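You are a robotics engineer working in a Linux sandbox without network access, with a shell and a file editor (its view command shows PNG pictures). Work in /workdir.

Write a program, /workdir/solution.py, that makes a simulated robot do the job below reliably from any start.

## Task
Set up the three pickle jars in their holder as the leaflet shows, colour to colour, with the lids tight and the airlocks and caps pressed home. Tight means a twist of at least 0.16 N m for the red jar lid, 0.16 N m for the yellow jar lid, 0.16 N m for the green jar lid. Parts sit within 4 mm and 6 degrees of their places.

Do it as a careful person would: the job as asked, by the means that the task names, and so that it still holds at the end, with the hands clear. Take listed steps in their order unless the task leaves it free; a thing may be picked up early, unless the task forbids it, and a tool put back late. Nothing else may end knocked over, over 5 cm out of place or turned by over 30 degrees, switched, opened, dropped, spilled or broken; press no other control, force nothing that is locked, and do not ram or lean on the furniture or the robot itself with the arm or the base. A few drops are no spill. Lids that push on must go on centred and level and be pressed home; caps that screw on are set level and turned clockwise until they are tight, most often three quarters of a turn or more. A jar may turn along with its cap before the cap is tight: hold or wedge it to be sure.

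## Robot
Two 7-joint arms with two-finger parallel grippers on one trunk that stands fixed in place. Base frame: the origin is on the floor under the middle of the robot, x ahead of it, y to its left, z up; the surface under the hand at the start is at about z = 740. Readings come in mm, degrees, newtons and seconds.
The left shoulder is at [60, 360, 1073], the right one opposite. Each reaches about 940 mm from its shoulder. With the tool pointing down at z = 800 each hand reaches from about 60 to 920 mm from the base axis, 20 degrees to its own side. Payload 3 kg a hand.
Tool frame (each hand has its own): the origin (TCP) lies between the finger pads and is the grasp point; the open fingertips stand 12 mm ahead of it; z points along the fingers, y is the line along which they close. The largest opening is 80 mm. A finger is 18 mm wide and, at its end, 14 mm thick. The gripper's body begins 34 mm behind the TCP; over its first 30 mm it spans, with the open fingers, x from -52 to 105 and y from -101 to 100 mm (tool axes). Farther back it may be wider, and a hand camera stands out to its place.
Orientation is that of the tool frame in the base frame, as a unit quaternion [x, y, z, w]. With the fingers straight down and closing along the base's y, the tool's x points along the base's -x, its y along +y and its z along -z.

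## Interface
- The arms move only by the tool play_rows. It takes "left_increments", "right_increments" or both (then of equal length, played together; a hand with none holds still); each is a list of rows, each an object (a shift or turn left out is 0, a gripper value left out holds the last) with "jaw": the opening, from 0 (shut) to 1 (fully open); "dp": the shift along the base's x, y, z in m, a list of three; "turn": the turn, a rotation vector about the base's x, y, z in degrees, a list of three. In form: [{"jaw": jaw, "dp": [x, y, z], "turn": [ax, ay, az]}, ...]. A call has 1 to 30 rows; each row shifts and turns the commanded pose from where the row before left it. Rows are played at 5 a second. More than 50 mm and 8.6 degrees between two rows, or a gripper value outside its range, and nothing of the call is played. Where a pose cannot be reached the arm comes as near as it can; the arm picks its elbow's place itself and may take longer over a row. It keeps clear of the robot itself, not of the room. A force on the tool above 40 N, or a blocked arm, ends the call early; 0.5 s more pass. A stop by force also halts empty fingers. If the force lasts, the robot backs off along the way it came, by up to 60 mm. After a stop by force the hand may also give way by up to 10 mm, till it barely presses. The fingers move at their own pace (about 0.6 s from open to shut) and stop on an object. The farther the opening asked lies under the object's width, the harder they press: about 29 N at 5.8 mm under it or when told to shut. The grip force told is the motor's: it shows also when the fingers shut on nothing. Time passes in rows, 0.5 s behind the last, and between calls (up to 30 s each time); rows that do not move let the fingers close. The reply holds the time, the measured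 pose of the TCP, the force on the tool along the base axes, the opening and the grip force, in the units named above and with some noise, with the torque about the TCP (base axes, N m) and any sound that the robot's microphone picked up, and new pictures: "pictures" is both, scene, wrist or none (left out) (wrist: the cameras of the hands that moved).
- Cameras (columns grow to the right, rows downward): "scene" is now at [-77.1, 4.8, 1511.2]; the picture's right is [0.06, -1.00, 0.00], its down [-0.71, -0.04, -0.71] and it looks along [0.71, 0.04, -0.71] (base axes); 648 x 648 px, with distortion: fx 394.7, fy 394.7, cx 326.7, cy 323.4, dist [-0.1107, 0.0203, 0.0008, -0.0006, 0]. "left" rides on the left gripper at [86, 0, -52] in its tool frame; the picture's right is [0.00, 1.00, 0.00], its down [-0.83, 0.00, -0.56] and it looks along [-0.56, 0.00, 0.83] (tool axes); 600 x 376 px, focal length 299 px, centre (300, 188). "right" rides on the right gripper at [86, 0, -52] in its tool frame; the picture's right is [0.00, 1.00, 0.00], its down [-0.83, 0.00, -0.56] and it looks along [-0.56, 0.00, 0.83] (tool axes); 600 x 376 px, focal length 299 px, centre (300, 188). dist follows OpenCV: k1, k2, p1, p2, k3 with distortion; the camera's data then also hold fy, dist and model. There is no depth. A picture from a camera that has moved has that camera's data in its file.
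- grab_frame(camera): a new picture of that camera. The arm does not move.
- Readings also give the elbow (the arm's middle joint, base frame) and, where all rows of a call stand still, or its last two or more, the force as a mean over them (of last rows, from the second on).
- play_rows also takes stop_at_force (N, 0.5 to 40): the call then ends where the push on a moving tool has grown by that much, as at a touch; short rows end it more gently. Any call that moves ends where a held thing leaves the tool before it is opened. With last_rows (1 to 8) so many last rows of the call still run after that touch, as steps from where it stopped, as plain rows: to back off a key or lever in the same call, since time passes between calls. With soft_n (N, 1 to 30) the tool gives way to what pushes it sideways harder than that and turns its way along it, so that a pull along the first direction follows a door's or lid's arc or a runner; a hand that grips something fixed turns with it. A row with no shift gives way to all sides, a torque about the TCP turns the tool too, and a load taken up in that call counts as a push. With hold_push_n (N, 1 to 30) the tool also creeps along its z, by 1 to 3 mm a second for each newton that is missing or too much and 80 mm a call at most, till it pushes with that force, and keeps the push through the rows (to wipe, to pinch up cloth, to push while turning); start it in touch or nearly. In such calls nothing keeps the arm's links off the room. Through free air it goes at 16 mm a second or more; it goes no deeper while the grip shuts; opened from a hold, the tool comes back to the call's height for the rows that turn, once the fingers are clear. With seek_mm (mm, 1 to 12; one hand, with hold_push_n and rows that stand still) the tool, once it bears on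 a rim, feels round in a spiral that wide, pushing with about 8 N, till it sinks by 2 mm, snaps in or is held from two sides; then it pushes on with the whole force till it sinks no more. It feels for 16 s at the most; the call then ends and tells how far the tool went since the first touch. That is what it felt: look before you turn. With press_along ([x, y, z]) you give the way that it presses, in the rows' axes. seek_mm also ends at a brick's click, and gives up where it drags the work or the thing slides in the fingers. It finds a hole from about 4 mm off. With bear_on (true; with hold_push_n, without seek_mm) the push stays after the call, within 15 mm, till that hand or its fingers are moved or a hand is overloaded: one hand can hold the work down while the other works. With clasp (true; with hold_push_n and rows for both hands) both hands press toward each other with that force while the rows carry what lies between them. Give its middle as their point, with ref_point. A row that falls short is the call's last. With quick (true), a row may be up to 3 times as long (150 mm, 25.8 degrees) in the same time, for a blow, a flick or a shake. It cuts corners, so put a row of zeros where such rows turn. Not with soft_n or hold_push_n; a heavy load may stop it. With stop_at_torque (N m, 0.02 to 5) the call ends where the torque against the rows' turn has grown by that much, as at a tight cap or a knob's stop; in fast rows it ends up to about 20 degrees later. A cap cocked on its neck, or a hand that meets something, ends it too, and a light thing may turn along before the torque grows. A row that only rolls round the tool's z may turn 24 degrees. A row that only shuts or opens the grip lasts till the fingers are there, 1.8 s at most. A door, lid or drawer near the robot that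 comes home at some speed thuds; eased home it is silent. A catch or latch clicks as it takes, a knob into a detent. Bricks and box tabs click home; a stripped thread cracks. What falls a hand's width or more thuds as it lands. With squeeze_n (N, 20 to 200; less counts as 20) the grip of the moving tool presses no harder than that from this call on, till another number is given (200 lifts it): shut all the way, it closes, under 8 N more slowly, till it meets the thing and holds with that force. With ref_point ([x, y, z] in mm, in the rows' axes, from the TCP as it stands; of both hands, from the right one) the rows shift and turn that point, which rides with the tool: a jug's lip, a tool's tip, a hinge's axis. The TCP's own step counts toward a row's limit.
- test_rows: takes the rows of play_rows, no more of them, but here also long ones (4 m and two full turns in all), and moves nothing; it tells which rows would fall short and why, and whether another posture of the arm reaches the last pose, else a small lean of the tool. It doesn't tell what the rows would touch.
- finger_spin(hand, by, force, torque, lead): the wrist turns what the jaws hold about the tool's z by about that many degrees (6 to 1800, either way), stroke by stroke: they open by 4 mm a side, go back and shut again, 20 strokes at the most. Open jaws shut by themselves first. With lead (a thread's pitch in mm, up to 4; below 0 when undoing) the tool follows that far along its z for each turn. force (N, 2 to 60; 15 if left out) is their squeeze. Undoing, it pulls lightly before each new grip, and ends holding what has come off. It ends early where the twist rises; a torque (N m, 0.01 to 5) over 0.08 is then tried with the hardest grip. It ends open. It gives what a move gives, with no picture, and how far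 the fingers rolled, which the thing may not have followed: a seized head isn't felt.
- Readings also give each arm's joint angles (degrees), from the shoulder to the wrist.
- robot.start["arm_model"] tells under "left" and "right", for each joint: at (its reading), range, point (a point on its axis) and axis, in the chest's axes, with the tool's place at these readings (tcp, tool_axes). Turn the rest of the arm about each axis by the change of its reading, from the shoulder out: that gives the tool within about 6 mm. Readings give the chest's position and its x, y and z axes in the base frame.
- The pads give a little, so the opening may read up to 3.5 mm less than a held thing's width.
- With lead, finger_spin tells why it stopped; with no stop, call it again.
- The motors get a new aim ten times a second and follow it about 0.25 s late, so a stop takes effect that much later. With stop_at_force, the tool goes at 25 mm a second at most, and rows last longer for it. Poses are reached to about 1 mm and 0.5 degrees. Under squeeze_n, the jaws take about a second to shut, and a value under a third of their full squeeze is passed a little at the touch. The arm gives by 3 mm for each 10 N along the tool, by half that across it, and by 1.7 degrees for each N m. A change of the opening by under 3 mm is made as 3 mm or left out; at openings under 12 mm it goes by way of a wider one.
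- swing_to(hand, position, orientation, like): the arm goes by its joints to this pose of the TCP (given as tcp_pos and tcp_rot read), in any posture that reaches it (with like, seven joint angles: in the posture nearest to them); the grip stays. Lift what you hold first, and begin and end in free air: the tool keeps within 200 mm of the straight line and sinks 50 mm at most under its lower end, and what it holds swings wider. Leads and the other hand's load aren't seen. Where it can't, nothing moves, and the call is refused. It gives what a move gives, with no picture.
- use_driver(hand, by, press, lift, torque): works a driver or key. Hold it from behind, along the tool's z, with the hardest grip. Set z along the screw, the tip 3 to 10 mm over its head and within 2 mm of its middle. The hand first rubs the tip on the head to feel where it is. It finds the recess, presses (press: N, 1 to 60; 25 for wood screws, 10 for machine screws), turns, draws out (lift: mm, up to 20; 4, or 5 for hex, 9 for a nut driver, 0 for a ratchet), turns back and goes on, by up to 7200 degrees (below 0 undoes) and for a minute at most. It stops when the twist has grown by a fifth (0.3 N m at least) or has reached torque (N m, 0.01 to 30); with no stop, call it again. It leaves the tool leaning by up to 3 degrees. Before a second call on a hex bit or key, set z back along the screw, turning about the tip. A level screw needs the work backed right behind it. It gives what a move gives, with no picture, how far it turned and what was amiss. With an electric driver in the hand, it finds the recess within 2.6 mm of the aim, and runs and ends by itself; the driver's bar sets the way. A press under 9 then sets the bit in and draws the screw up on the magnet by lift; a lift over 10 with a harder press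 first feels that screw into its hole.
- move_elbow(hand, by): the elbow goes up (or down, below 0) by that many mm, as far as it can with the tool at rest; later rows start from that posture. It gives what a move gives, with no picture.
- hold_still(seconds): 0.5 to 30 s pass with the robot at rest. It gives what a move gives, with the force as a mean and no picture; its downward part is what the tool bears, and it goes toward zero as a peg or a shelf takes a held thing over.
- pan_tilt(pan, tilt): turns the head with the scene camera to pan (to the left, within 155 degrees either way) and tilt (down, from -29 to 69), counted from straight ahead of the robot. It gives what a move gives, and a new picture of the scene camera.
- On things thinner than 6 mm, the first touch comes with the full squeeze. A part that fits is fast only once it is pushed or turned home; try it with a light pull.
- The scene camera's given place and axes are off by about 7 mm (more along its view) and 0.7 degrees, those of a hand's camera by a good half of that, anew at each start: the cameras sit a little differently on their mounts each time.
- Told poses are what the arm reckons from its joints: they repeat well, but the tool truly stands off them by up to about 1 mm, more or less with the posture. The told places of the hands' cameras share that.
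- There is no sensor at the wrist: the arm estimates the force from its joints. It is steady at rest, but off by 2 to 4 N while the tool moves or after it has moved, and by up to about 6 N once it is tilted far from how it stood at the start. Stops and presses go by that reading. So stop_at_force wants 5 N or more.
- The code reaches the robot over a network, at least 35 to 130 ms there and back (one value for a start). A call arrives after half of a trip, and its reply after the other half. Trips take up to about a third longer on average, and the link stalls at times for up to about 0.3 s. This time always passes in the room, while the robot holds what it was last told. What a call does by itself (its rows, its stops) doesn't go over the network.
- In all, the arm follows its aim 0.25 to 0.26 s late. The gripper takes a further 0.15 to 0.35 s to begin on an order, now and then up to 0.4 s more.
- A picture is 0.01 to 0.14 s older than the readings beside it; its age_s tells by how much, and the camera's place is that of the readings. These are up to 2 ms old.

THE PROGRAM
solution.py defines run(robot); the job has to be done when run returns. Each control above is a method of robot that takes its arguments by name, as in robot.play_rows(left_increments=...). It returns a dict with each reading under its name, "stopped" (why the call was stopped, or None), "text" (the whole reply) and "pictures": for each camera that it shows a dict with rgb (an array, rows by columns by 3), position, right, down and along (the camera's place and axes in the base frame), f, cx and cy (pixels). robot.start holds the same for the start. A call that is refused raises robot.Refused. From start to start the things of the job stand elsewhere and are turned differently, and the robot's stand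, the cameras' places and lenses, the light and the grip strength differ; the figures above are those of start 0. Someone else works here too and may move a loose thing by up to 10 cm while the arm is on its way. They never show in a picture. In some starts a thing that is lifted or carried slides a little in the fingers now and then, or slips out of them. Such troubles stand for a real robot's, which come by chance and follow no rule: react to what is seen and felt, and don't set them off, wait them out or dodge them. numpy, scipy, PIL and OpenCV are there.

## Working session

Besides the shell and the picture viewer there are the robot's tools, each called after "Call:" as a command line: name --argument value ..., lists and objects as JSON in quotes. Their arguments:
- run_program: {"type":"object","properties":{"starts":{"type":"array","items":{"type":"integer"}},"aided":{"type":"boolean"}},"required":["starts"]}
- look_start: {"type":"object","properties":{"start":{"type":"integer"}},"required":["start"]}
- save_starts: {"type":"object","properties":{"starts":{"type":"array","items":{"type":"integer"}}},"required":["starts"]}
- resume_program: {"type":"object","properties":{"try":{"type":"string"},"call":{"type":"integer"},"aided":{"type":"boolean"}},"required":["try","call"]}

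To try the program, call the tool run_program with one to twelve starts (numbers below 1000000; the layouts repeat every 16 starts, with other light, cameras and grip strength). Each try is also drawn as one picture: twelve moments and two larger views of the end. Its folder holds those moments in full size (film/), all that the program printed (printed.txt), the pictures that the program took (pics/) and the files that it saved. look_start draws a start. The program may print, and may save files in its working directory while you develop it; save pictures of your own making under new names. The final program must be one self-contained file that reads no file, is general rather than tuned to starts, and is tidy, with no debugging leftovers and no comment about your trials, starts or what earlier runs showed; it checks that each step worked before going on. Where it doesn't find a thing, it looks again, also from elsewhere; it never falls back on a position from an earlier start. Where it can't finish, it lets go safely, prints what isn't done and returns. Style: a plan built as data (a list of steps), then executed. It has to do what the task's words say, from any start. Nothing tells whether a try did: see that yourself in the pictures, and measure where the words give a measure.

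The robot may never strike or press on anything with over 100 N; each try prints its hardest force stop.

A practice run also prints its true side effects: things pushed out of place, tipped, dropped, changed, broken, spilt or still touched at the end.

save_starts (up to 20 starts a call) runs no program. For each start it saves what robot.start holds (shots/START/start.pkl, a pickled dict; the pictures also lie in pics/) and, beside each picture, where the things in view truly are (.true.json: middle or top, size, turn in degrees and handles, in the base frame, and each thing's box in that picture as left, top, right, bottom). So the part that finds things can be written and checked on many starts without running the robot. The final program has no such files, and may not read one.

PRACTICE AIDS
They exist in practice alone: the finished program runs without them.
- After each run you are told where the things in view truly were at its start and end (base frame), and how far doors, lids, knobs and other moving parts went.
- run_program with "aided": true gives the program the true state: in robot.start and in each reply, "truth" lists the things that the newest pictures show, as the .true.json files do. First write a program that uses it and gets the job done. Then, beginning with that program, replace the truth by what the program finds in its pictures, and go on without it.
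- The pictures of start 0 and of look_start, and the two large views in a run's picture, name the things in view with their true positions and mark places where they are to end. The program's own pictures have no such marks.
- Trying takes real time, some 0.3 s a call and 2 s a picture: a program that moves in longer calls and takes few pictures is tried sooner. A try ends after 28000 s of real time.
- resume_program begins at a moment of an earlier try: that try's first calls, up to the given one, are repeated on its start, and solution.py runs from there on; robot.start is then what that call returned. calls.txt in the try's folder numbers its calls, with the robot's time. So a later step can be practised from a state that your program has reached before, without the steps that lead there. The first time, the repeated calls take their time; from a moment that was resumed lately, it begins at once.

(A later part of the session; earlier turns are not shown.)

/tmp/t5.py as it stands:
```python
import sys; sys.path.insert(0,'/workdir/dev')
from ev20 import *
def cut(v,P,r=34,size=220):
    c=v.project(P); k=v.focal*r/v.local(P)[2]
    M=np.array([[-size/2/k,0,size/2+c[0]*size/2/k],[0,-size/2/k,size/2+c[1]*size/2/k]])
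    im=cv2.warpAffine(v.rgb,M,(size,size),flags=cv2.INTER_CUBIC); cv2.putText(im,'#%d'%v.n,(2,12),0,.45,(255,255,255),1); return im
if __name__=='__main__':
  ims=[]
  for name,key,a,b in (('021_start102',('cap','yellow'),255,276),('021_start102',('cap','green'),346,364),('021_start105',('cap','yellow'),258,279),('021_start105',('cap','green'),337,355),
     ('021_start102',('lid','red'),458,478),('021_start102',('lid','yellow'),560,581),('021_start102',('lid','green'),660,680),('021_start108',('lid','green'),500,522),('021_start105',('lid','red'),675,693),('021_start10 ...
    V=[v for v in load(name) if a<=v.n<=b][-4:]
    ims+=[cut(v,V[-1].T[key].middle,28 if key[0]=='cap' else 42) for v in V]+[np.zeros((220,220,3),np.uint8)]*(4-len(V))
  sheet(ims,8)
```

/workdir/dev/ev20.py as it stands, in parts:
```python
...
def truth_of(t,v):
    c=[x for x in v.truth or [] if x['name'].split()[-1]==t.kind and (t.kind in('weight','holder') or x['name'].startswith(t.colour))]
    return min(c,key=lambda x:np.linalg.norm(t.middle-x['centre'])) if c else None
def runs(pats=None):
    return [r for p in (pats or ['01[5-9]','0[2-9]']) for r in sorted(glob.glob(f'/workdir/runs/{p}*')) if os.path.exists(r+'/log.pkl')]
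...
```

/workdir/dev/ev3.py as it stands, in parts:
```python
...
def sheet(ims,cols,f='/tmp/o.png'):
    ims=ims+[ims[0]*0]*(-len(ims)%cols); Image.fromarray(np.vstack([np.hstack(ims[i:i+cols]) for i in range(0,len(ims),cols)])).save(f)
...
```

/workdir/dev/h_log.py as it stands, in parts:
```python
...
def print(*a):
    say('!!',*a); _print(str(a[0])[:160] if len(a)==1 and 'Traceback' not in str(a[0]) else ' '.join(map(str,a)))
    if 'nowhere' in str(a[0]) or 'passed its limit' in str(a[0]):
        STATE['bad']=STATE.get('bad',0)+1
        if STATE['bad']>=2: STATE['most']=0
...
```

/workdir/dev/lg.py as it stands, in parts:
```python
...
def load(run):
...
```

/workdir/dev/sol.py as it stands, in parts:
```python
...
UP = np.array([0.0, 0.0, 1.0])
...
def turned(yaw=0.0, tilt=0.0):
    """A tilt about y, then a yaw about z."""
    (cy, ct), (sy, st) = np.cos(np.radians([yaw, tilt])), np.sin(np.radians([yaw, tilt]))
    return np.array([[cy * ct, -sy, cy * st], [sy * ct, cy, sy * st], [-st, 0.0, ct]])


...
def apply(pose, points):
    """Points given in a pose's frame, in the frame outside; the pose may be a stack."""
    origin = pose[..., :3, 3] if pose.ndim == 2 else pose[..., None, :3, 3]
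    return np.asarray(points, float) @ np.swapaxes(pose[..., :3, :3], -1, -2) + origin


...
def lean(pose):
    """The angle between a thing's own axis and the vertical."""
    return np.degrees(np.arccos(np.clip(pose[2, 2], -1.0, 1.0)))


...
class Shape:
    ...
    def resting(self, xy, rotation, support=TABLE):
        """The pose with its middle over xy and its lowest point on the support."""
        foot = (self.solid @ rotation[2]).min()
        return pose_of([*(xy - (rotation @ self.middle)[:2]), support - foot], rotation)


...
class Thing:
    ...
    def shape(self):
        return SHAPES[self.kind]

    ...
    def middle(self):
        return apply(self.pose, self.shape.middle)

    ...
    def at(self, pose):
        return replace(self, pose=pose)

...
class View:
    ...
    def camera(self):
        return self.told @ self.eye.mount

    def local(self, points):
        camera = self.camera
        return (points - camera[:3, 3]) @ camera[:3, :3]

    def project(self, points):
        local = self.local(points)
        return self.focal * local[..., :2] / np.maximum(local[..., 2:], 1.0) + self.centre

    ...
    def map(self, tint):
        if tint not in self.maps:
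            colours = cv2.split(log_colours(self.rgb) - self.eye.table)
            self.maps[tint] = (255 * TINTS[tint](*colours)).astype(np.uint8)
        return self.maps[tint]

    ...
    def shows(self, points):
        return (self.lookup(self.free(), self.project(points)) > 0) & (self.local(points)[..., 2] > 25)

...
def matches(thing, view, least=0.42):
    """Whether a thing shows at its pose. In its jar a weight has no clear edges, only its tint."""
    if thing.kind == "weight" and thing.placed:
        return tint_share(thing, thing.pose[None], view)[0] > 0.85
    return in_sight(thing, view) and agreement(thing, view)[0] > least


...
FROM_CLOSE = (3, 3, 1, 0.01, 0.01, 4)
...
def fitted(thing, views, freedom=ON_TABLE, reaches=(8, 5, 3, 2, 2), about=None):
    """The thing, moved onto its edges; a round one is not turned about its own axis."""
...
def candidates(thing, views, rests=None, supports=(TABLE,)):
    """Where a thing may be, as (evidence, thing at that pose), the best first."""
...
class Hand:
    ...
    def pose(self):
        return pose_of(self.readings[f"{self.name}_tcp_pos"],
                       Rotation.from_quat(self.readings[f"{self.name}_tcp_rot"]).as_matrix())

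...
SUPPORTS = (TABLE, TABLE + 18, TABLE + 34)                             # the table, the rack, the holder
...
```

View /tmp/o.png

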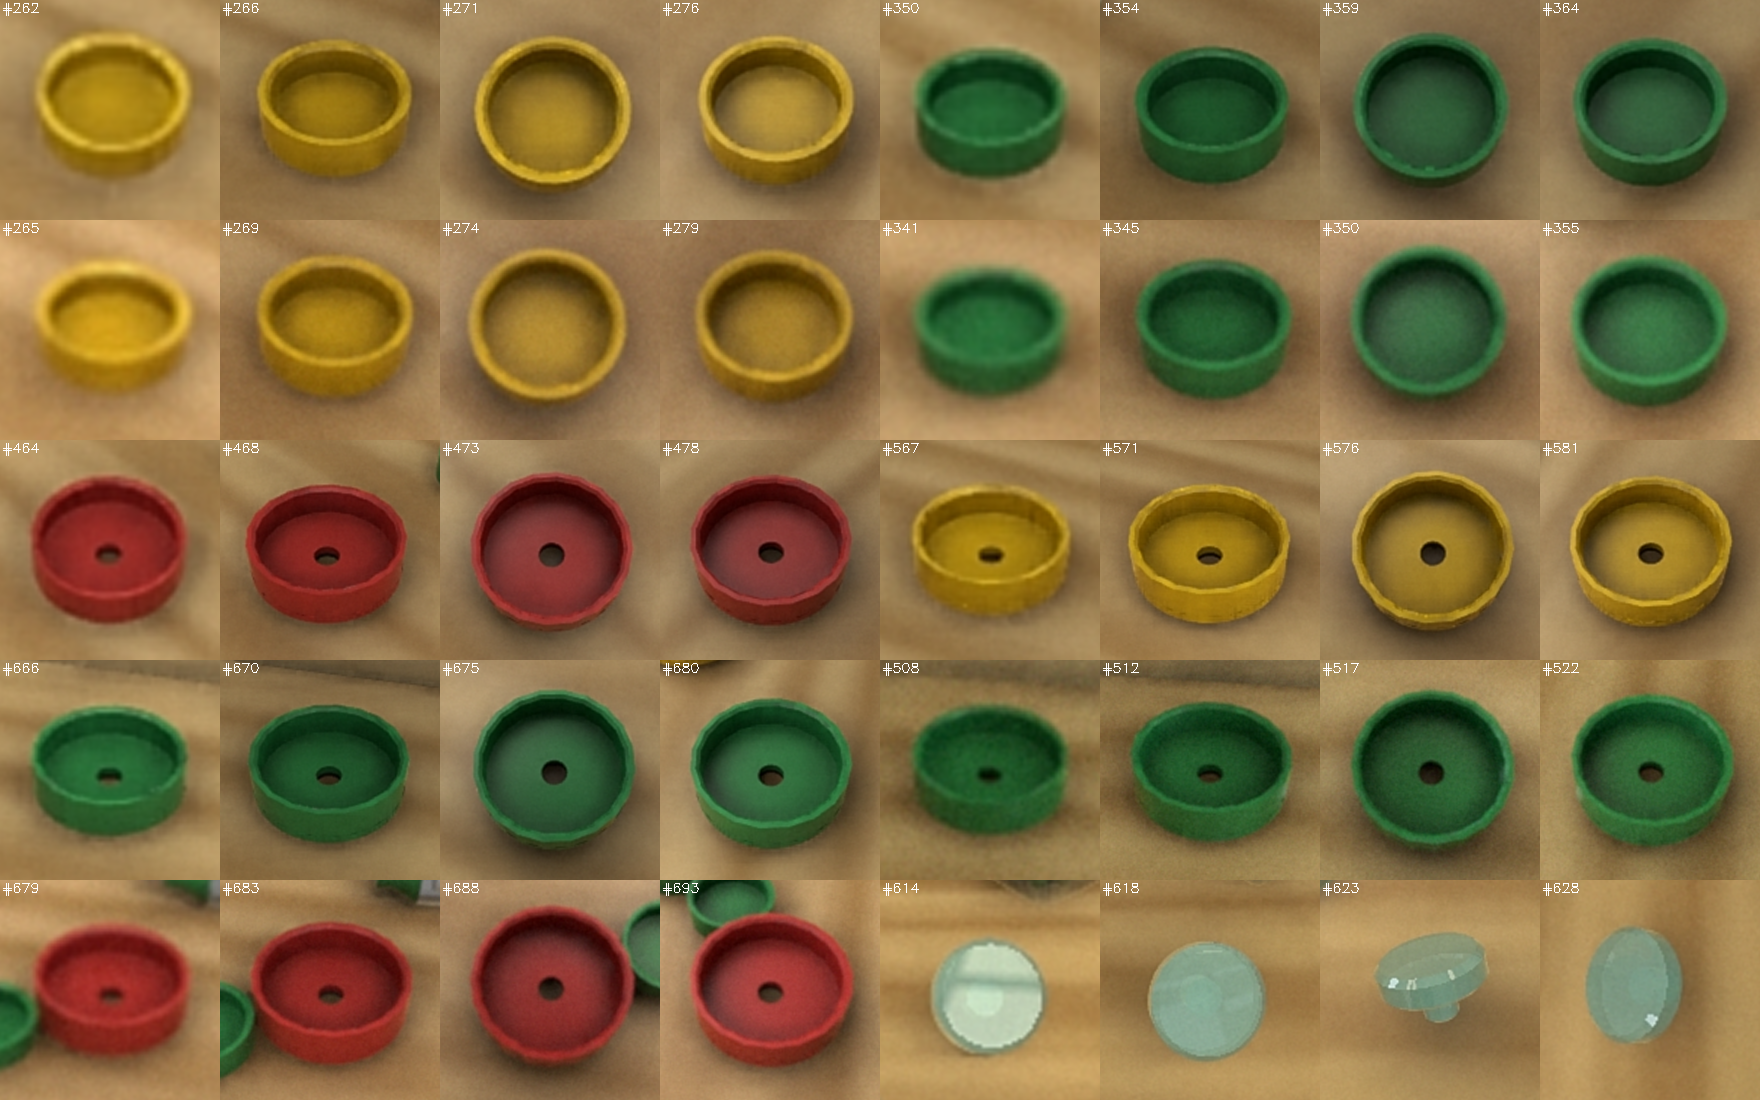

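```bash
cd /workdir; cat > /tmp/t6.py <<'E'
import sys; sys.path.insert(0,'/workdir/dev'); sys.path.insert(0,'/tmp')
from ev20 import *
from t5 import cut
V=[v for v in load('021_start102') if 720<=v.n<=800]
ims=[]
for v in V:
    x=[(x['centre'],x['tilt']) for x in v.truth or [] if 'weight' in x['name'] and abs(x['centre'][1])<150]
    c=candidates(Thing('weight'),[v],(0,90,132,180),SUPPORTS)
    print(v.n,v.tag[-1],x,[(round(w,2),t.middle.round().tolist(),round(lean(t.pose))) for w,t in c[:4] if abs(t.middle[1])<150])
print([x['name'] for x in V[2].truth])
for v in V[:6]:
    P=np.array([545,55,755.]); ims+=[cut(v,P,70,300)]
for v in V[:6]:
    v.rgb,rgb=np.dstack([v.map('glass')]*3),v.rgb; ims+=[cut(v,P,70,300)]
sheet(ims,6)
E
python3 /tmp/t6.py | sed 's/np.float64//g'; cat > dev/ev22.py <<'E'
# hollow measure on caps and lids lying flat
from ev20 import *
def hollow(t,v):
    s=t.shape; axis=t.pose[:3,2]; to=v.camera[:3,3]-t.middle; to/=np.linalg.norm(to)
    side=np.sign(axis@to); face=apply(t.pose,UP*s.disc*(side>0)); n=axis*side
    away=-(to-n*(n@to)); away/=np.linalg.norm(away)+1e-9; across=np.cross(n,away)
    a=np.radians(np.arange(-60,61,10))[:,None]; d=np.cos(a)*away+np.sin(a)*across
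    r=s.girth+np.arange(-7,0.1,.5)
    P=face+d[:,None]*r[:,None]
    px=v.project(P).astype(np.float32); L=cv2.remap(np.log(v.rgb.astype(np.float32).max(2)+6),px,None,cv2.INTER_LINEAR)
    prof=np.median(L,0)
    return prof[9:13].max()-prof[2:9].min(),v.shows(P).mean(),abs(axis@to),v.local(face)[2],prof-prof[10]
if __name__=='__main__':
    R={}
    for r in runs(sys.argv[1:] or ['021','018']):
        name=os.path.basename(r)
        for v in load(name):
            if v.held: continue
            for t in v.things:
                if t.kind in('cap','lid') and t.pose is not None and not t.placed and v.shows(t.middle) and v.local(t.middle)[2]<230:
                    x=truth_of(t,v); tilt=x['tilt'] if x else round(lean(t.pose))
                    if x and np.linalg.norm(t.middle-x['centre'])>4 or abs(abs(tilt-90)-abs(lean(t.pose)-90))>5: continue
                    if tilt==180 and lean(t.pose)<10: t=t.at(t.shape.resting(t.middle[:2],turned(0,180)))
                    f=fitted(t,[v],FROM_CLOSE)
                    if not matches(f,v,.5): continue
                    h,sh,c,dist,prof=hollow(f,v)
                    if sh<.9 or c<.45: continue
                    inside=(t.pose[:3,2]@(v.camera[:3,3]-t.middle))<0
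                    R.setdefault((t.kind,t.colour,bool(inside),tilt==90),[]).append((h,name,v.n))
    for k in sorted(R):
        H=np.array([r[0] for r in R[k]]); print(k,len(H),np.percentile(H,[0,5,50,95,100]).round(2),(min if k[2] else max)(R[k])[1:])
E
python3 dev/ev22.py
```

```text
724 regard [] [((0.22), [540.0, 60.0, 754.0], 180)]
729 let_go [] []
738 picture_from [] [((0.45), [554.0, 81.0, 761.0], 90), ((0.13), [543.0, 81.0, 771.0], 0), ((0.13), [563.0, 73.0, 754.0], 0)]
743 picture_from [] []
748 picture_from [] []
752 picture_from [] []
756 picture_from [] [((0.5), [541.0, 79.0, 761.0], 90)]
760 picture_from [] [((0.32), [560.0, 76.0, 753.0], 0), ((0.26), [540.0, 81.0, 779.0], 90), ((0.25), [549.0, 79.0, 753.0], 180), ((0.23), [547.0, 80.0, 771.0], 0)]
764 picture_from [] []
769 picture_from [] []
775 picture_from [] []
784 picture_from [] [((0.48), [531.0, 67.0, 772.0], 132), ((0.39), [519.0, 48.0, 788.0], 132), ((0.39), [545.0, 87.0, 754.0], 132), ((0.36), [551.0, 82.0, 761.0], 90)]
788 picture_from [] []
793 picture_from [] [((0.37), [541.0, 78.0, 761.0], 90), ((0.29), [539.0, 71.0, 779.0], 90)]
797 picture_from [] [((0.36), [554.0, 80.0, 761.0], 90), ((0.29), [548.0, 85.0, 754.0], 132)]
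[]
('cap', 'green', False, False) 57 [-0.02 -0.02  0.08  1.38  1.47] ('021_start102', 699)
('cap', 'green', True, False) 23 [0.   0.62 0.94 1.32 1.33] ('018_start105', 747)
('cap', 'green', True, True) 2 [0.41 0.42 0.5  0.59 0.59] ('021_start108', 293)
('cap', 'red', False, False) 39 [-0.03 -0.02 -0.    0.14  0.2 ] ('018_start103', 456)
('cap', 'red', False, True) 10 [-0.03 -0.02  0.03  0.36  0.41] ('021_start102', 715)
('cap', 'red', True, True) 9 [0.19 0.22 0.32 0.38 0.38] ('021_start102', 694)
('cap', 'yellow', False, False) 33 [-0.01 -0.01  0.    0.03  0.07] ('018_start103', 436)
('cap', 'yellow', False, True) 4 [-0.03 -0.02 -0.    0.    0.01] ('021_start105', 223)
('cap', 'yellow', True, False) 40 [0.45 0.46 0.78 1.03 1.07] ('021_start105', 525)
('cap', 'yellow', True, True) 3 [0.42 0.44 0.63 0.77 0.78] ('021_start102', 235)
('lid', 'green', False, False) 39 [-0.01 -0.01  0.01  0.03  0.06] ('018_start108', 593)
('lid', 'green', False, True) 1 [0.02 0.02 0.02 0.02 0.02] ('021_start108', 472)
('lid', 'green', True, False) 8 [0.36 0.38 0.48 1.26 1.31] ('021_start108', 502)
('lid', 'green', True, True) 1 [0.2 0.2 0.2 0.2 0.2] ('021_start102', 640)
('lid', 'red', False, False) 28 [-0.01 -0.01  0.    0.02  0.02] ('018_start102', 250)
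('lid', 'red', False, True) 1 [0.01 0.01 0.01 0.01 0.01] ('021_start102', 422)
('lid', 'red', True, False) 11 [0.36 0.37 0.66 1.03 1.03] ('021_start105', 664)
('lid', 'yellow', False, False) 39 [-0.01 -0.    0.01  0.02  0.09] ('018_start103', 273)
('lid', 'yellow', False, True) 3 [0.   0.   0.   0.02 0.02] ('021_start108', 411)
('lid', 'yellow', True, False) 9 [0.35 0.36 0.45 0.81 0.93] ('021_start102', 630)
```

View /tmp/o.png

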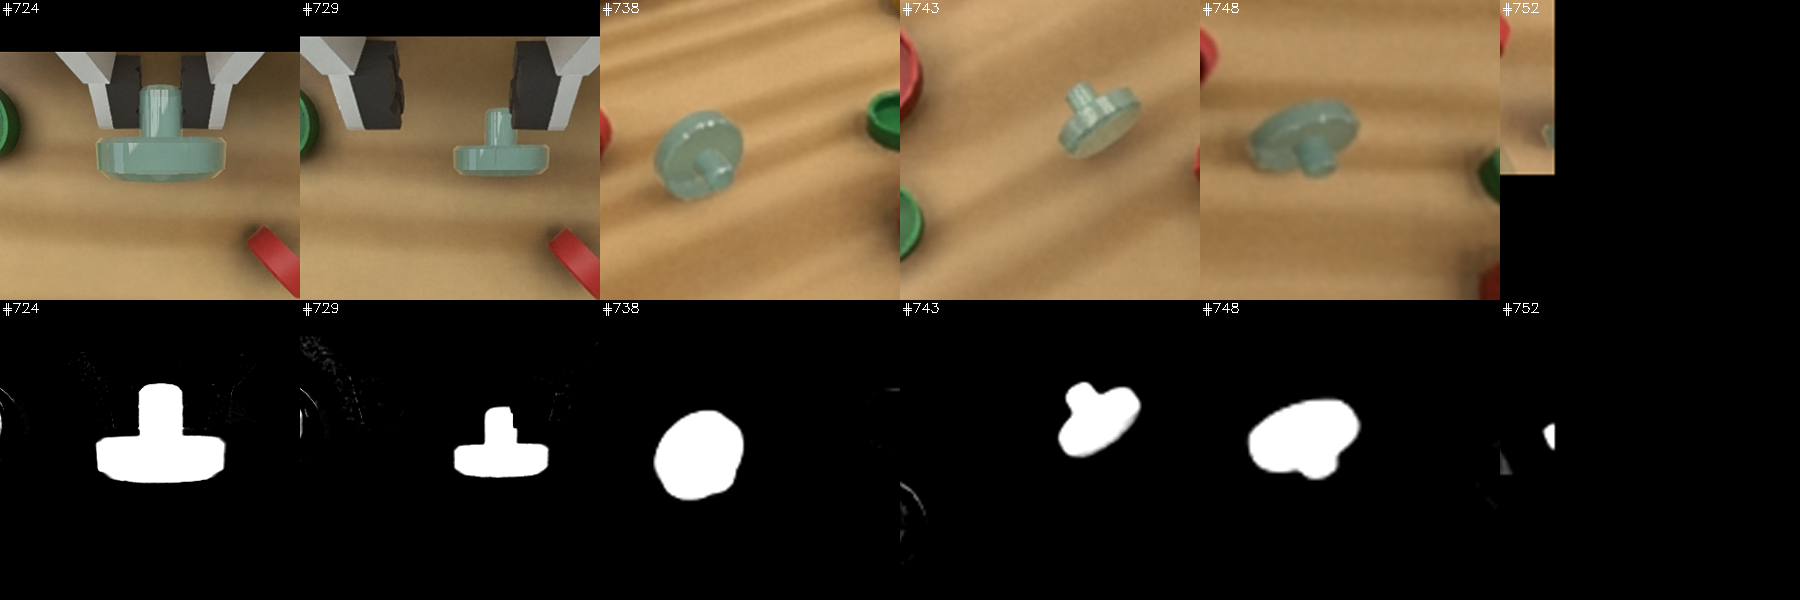

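```bash
cd /workdir && ls && ls dev dev/src runs && wc -l dev/src/*.py
```

```text
__pycache__
dev
lay.py
pics
runs
shots
solution.py
start0
dev:
bak
base.py
build.sh
ed.py
ev1.py
ev10.py
ev11.py
ev12.py
ev13.py
ev14.py
ev15.py
ev16.py
ev17.py
ev18.py
ev19.py
ev2.py
ev20.py
ev21.py
ev22.py
ev3.py
ev4.py
ev5.py
ev6.py
ev7.py
ev8.py
ev9.py
ex1.py
ex2.py
ex3.py
ex4.py
ex5.py
geo.py
h_flip.py
h_log.py
h_resume.py
h_survey.py
h_x.py
kin.py
kin1.py
lay2.py
layouts.pkl
lg.py
mkresume.py
mont.py
rectify.py
resume.pkl
sol.py
src
st.py
vis0.py

dev/src:
10_geometry.py
20_vision.py
30_reach.py
40_hand.py
50_planner.py
60_scene.py
70_job.py

runs:
002_start1
003_start0
004_start0
006_start0
007_start7
008_start7
009_start0
009_start10
009_start15
009_start3
009_start4
009_start5
010_start1
010_start2
011_start0
011_start10
011_start11
011_start12
011_start13
011_start3
011_start4
011_start5
011_start6
011_start7
011_start8
011_start9
012_start14
012_start15
013_start5
014_start5
015_start0
015_start11
015_start12
015_start3
015_start7
015_start9
016_start0
016_start7
017_start0
018_start101
018_start102
018_start103
018_start104
018_start105
018_start106
018_start107
018_start108
020_start108
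021_start102
021_start105
021_start108
  304 dev/src/10_geometry.py
  427 dev/src/20_vision.py
  137 dev/src/30_reach.py
  222 dev/src/40_hand.py
  274 dev/src/50_planner.py
  231 dev/src/60_scene.py
  341 dev/src/70_job.py
 1936 total
```

```bash
cd /workdir && cat dev/src/0*.py dev/src/10_geometry.py
```

```text
"""Set up three pickle jars in their holder: jars, weights, lids, airlocks, caps.

Everything is found with the two hand cameras, by fitting the outlines of coloured models to
the pictures. Lengths are in mm, angles in degrees, poses are 4 x 4 matrices in the base frame.
"""
from collections import Counter
from collections.abc import Callable
from dataclasses import dataclass, replace
from functools import cache, cached_property, partial
from itertools import product

import cv2
import numpy as np
from scipy.spatial.transform import Rotation

TABLE = 740.0
HANDS = ("left", "right")
COLOURS = ("red", "yellow", "green")
UP = np.array([0.0, 0.0, 1.0])
WORK_AREA = ((250.0, 1080.0), (-640.0, 700.0))


# ---------------------------------------------------------------- poses

def spin(axis, degrees):
    """The rotation matrix for a turn about an axis."""
    axis = np.asarray(axis, float)
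    return Rotation.from_rotvec(axis / np.linalg.norm(axis) * degrees, degrees=True).as_matrix()


def turned(yaw=0.0, tilt=0.0):
    """A tilt about y, then a yaw about z."""
    (cy, ct), (sy, st) = np.cos(np.radians([yaw, tilt])), np.sin(np.radians([yaw, tilt]))
    return np.array([[cy * ct, -sy, cy * st], [sy * ct, cy, sy * st], [-st, 0.0, ct]])


def pointing(yaw=0.0, tilt=0.0):
    """The tool pointing down; a positive tilt swings the fingers to the camera's side."""
    return turned(yaw, tilt + 180.0)


def pose_of(position=(0.0, 0.0, 0.0), rotation=np.eye(3)):
    pose = np.eye(4)
    pose[:3, :3], pose[:3, 3] = rotation, position
    return pose


def shifted(pose, by):
    """Poses moved by vectors; either may be a stack."""
    by = np.asarray(by, float)
    change = np.zeros(by.shape[:-1] + (4, 4))
    change[..., :3, 3] = by
    return pose + change


def at_height(pose, z):
    return shifted(pose, UP * (z - pose[2, 3]))


def inverse(pose):
    return pose_of(-pose[:3, 3] @ pose[:3, :3], pose[:3, :3].T)


def apply(pose, points):
    """Points given in a pose's frame, in the frame outside; the pose may be a stack."""
    origin = pose[..., :3, 3] if pose.ndim == 2 else pose[..., None, :3, 3]
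    return np.asarray(points, float) @ np.swapaxes(pose[..., :3, :3], -1, -2) + origin


def rotation_vector(matrix):
    return Rotation.from_matrix(matrix).as_rotvec(degrees=True)


def apart(a, b):
    """How far two poses lie from each other: (mm, degrees)."""
    return (np.linalg.norm(a[:3, 3] - b[:3, 3]),
            np.linalg.norm(rotation_vector(a[:3, :3] @ b[:3, :3].T)))


def heading(vector):
    return np.degrees(np.arctan2(vector[1], vector[0]))


def lean(pose):
    """The angle between a thing's own axis and the vertical."""
    return np.degrees(np.arccos(np.clip(pose[2, 2], -1.0, 1.0)))


def wrapped(degrees):
    return (degrees + 180.0) % 360.0 - 180.0


def ramp(value, low, high):
    return np.clip((value - low) / (high - low), 0.0, 1.0)


# ---------------------------------------------------------------- the things

def rings(*profile, count=40):
    """Points on circles round z, given as (radius, height)."""
    angle = np.arange(count) * 2 * np.pi / count
    return np.concatenate([np.c_[r * np.cos(angle), r * np.sin(angle), np.full(count, float(z))]
                           for r, z in profile])


def corners(xs, ys, zs):
    return np.array(list(product(xs, ys, zs)), float)


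def shell(xs, ys, zs, step=10.0):
    """Points all over the faces of a box."""
    spans = [np.linspace(a, b, int(np.ceil((b - a) / step)) + 1) for a, b in (xs, ys, zs)]
    points = corners(*spans)
    return points[((points == points.min(0)) | (points == points.max(0))).any(1)]


@dataclass
class Patch:
    """A convex piece of one tint ("{}": the thing's colour). Higher layers hide lower ones."""
    tint: str
    points: np.ndarray
    facing: np.ndarray = None
    layer: int = 0
    least_slant: float = 0.2


@dataclass
class Rim:
    """A circle on a round wall, with the tint above (side 1) or below it (side -1)."""
    tint: str
    radius: float
    height: float
    side: int


@dataclass
class Grip:
    """A stretch of a thing by which it can be taken."""
    width: float
    low: float
    high: float
    cost: float = 0.0
    slant: float = 180.0           # the most that the fingers may lean from the thing's top
    final: bool = True             # whether the thing can go into its seat held so
    leans: tuple = (0, 180)        # how the thing may lie to be taken so
    backs: tuple = (0, 3, 6)       # how far the TCP may stop short of the thing's axis


@dataclass
class Seat:
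    """How a part sits on the one before it."""
    host: str
    height: float                  # of its origin over the host's
    depth: float                   # how far it goes in
    slant: float                   # the most that the hand may lean as it puts it in
    proud: float = 3.0             # the most that it stands out when it is merely set in


@dataclass
class Shape:
    """A kind of thing. Its origin is the middle of its foot as it stands when assembled."""
    patches: list
    solid: np.ndarray
    anchors: tuple = (0,)          # the patches whose blobs suggest where it is
    rests: tuple = (0,)            # the leans at which it can lie; the first is the usual one
    round: bool = True
    rims: tuple = ()
    disc: float = None             # a flat thing's thickness at its edge
    grips: tuple = ()
    seat: Seat = None

    def __post_init__(self):
        self.height = self.solid[:, 2].max()
        self.middle = UP * self.height / 2
        self.radius = np.linalg.norm(self.solid - self.middle, axis=1).max()
        self.girth = np.linalg.norm(self.solid[:, :2], axis=1).max()

    def resting(self, xy, rotation, support=TABLE):
        """The pose with its middle over xy and its lowest point on the support."""
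        foot = (self.solid @ rotation[2]).min()
        return pose_of([*(xy - (rotation @ self.middle)[:2]), support - foot], rotation)


POCKET = {"red": -95.0, "yellow": 0.0, "green": 95.0}
LEAFLET_FACE = turned(0, 27)
AIRLOCK_PROFILE = ((3.3, 0), (5, 4.5), (5, 12.5), (8.9, 12.6), (8.9, 21), (16, 33), (16, 90))
MARKS = [Patch(f"{colour} print", corners((x - 24, x + 24), (-44.5, -35.5), (34.3,)), UP, 1)
         for colour, x in POCKET.items()]


def label(tint, yaw, foot=(0, 0, 0)):
    """The label on one face of a jar."""
    return Patch(tint, corners((29.2,), (-20, 20), (46, 70)) @ turned(yaw).T + foot, turned(yaw)[:, 0])


SHAPES = {
    "holder": Shape(
        MARKS + [Patch("oak", np.r_[corners((-148, 148), (-43, 43), (34,)),
                                    corners((-143, 143), (-48, 48), (34,))], UP)],
        shell((-148, 148), (-48, 48), (0, 34)), anchors=(0, 1, 2), round=False),
    "filled holder": Shape(
        [replace(mark, facing=turned(-90, 60)[:, 2], least_slant=0.4) for mark in MARKS]
        + [label(f"{colour} print", yaw, (x, 0, 9)) for yaw in (-90, 90) for colour, x in POCKET.items()],
        shell((-148, 148), (-48, 48), (0, 34)), anchors=range(9), round=False),
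    "rack": Shape(
        [Patch("pale", corners((-85, 85), (-26, 26), (18,)), UP)],
        shell((-85, 85), (-26, 26), (0, 18)), round=False),
    "leaflet": Shape(
        [Patch("paper", corners((0,), (-210, 210), (0, 297)) @ LEAFLET_FACE.T, -LEAFLET_FACE[:, 0])],
        np.r_[shell((-1, -1), (-212, 212), (0, 297)) @ LEAFLET_FACE.T,
              shell((130, 195), (-212, 212), (265, 265))], round=False),
    "jar": Shape(
        [label("{} print", yaw) for yaw in (0, 90, 180, 270)],
        np.r_[shell((-29, 29), (-29, 29), (0, 84)),
              rings((28, 91), (26, 98), (26, 108), (26, 118), count=24)],
        rests=(0, 90), round=False,
        grips=(Grip(54, 99, 118, leans=(0, 30)),
               Grip(58, 28, 83, final=False, leans=(30, 180), backs=(15, 18, 21))),
        seat=Seat("holder", 9, 25, 45)),
    "weight": Shape(
        [Patch("glass", rings((19.7, 0), (21.5, 1.8), (21.5, 10.6), (20.3, 11.8))),
         Patch("glass", rings((7, 11.8), (7, 25.8), (5.8, 27), count=20))],
        np.r_[rings((21.5, 0), (21.5, 11), (12, 11), count=24), rings((7, 19), (7, 27), count=12)],
        rests=(0, 90, 132, 180), disc=11.8,
        grips=(Grip(14, 12.5, 27, slant=90), Grip(43, 0, 11, final=False)), seat=Seat("jar", 84, 34, 15)),
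    "lid": Shape(
        [Patch("{}", rings((29.6, 0), (29.6, 15))),
         Patch("black", rings((10, 15), (10, 19), count=24), UP, 1, -0.02)],
        np.r_[rings((29.5, 0), (29.5, 15), (20, 15), count=32), rings((10, 19), count=12)],
        rests=(0, 90, 168, 180), disc=15,
        grips=(Grip(59, 0, 19),), seat=Seat("jar", 106, 12, 35, 9)),
    "airlock": Shape(
        [Patch("{}", rings(*AIRLOCK_PROFILE[4:6]), -UP, 0, -0.88),
         Patch("{}", rings(*AIRLOCK_PROFILE[3:5], count=24), -UP, 0, -0.88),
         Patch("grey", rings(*AIRLOCK_PROFILE[5:])),
         Patch("grey", rings(*AIRLOCK_PROFILE[:3], count=16))],
        np.r_[rings(*AIRLOCK_PROFILE[:5], count=12),
              rings(*[(16, z) for z in np.linspace(33, 90, 8)], (8, 90), count=16)],
        rests=(90, 180),
        rims=(Rim("{}", 16, 33, -1), Rim("{}", 16.2, 57.3, 1), Rim("{}", 16.2, 59.2, -1)),
        grips=(Grip(32, 41, 73), Grip(32, 49, 81, 0.3), Grip(32, 57, 89, 1.0)),
        seat=Seat("lid", 8, 11, 65, 4.5)),
    "cap": Shape(
        [Patch("{}", rings((18.9, 0), (18.9, 11.8), (17.7, 13)))],
        rings((19, 0), (19, 13), (9, 13), count=24),
        rests=(0, 90, 180), disc=13,
        grips=(Grip(38, 0, 13),), seat=Seat("airlock", 80.3, 10, 50, 6)),
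}


@dataclass(eq=False)
class Thing:
    kind: str
    colour: str = None
    pose: np.ndarray = None        # None while its place is not known
    placed: bool = False           # in its seat
    fast: bool = False             # screwed tight or snapped in, if it is made for that
    trace: np.ndarray = None       # where it was before it went astray

    @property
    def shape(self):
        return SHAPES[self.kind]

    @property
    def name(self):
        return f"{self.colour} {self.kind}" if self.colour else self.kind

    @property
    def key(self):
        return self.kind, self.colour

    @property
    def middle(self):
        return apply(self.pose, self.shape.middle)

    @property
    def points(self):
        return apply(self.pose, self.shape.solid)

    def tint(self, part):
        return part.tint.format(self.colour)

    def at(self, pose):
        return replace(self, pose=pose)

    def lose(self):
        if self.pose is not None:
            self.trace = np.r_[self.middle[:2], TABLE + 10]
        self.pose, self.placed, self.fast = None, False, False


# The hand as boxes in the tool frame: (x range, y range, z range).
HAND_BODY = [((-23, 23), (-102, 102), (-100, -34)), ((-52, -23), (-19, 19), (-82, -45)),
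             ((23, 80), (-8, 8), (-100, -66)), ((76, 97), (-15, 15), (-86, -49)),
             ((97, 113), (-15, 15), (-86, -62)), ((-47, 47), (-95, 102), (-170, -100))]
CAMERA = np.array([86.0, 0.0, -52.0])
CAMERA_ALONG = np.array([-0.56, 0.0, 0.83])


def finger_boxes(opening):
    pieces = [(9, 0, 14, (-2, 12)), (10, 0, 20, (-12, -2)), (11, 4, 27, (-36, -12))]
    return [((-x, x), sorted(side * (opening / 2 + y) for y in (near, far)), zs)
            for side in (-1, 1) for x, near, far, zs in pieces]
cat: 'dev/src/0*.py': No such file or directory
```

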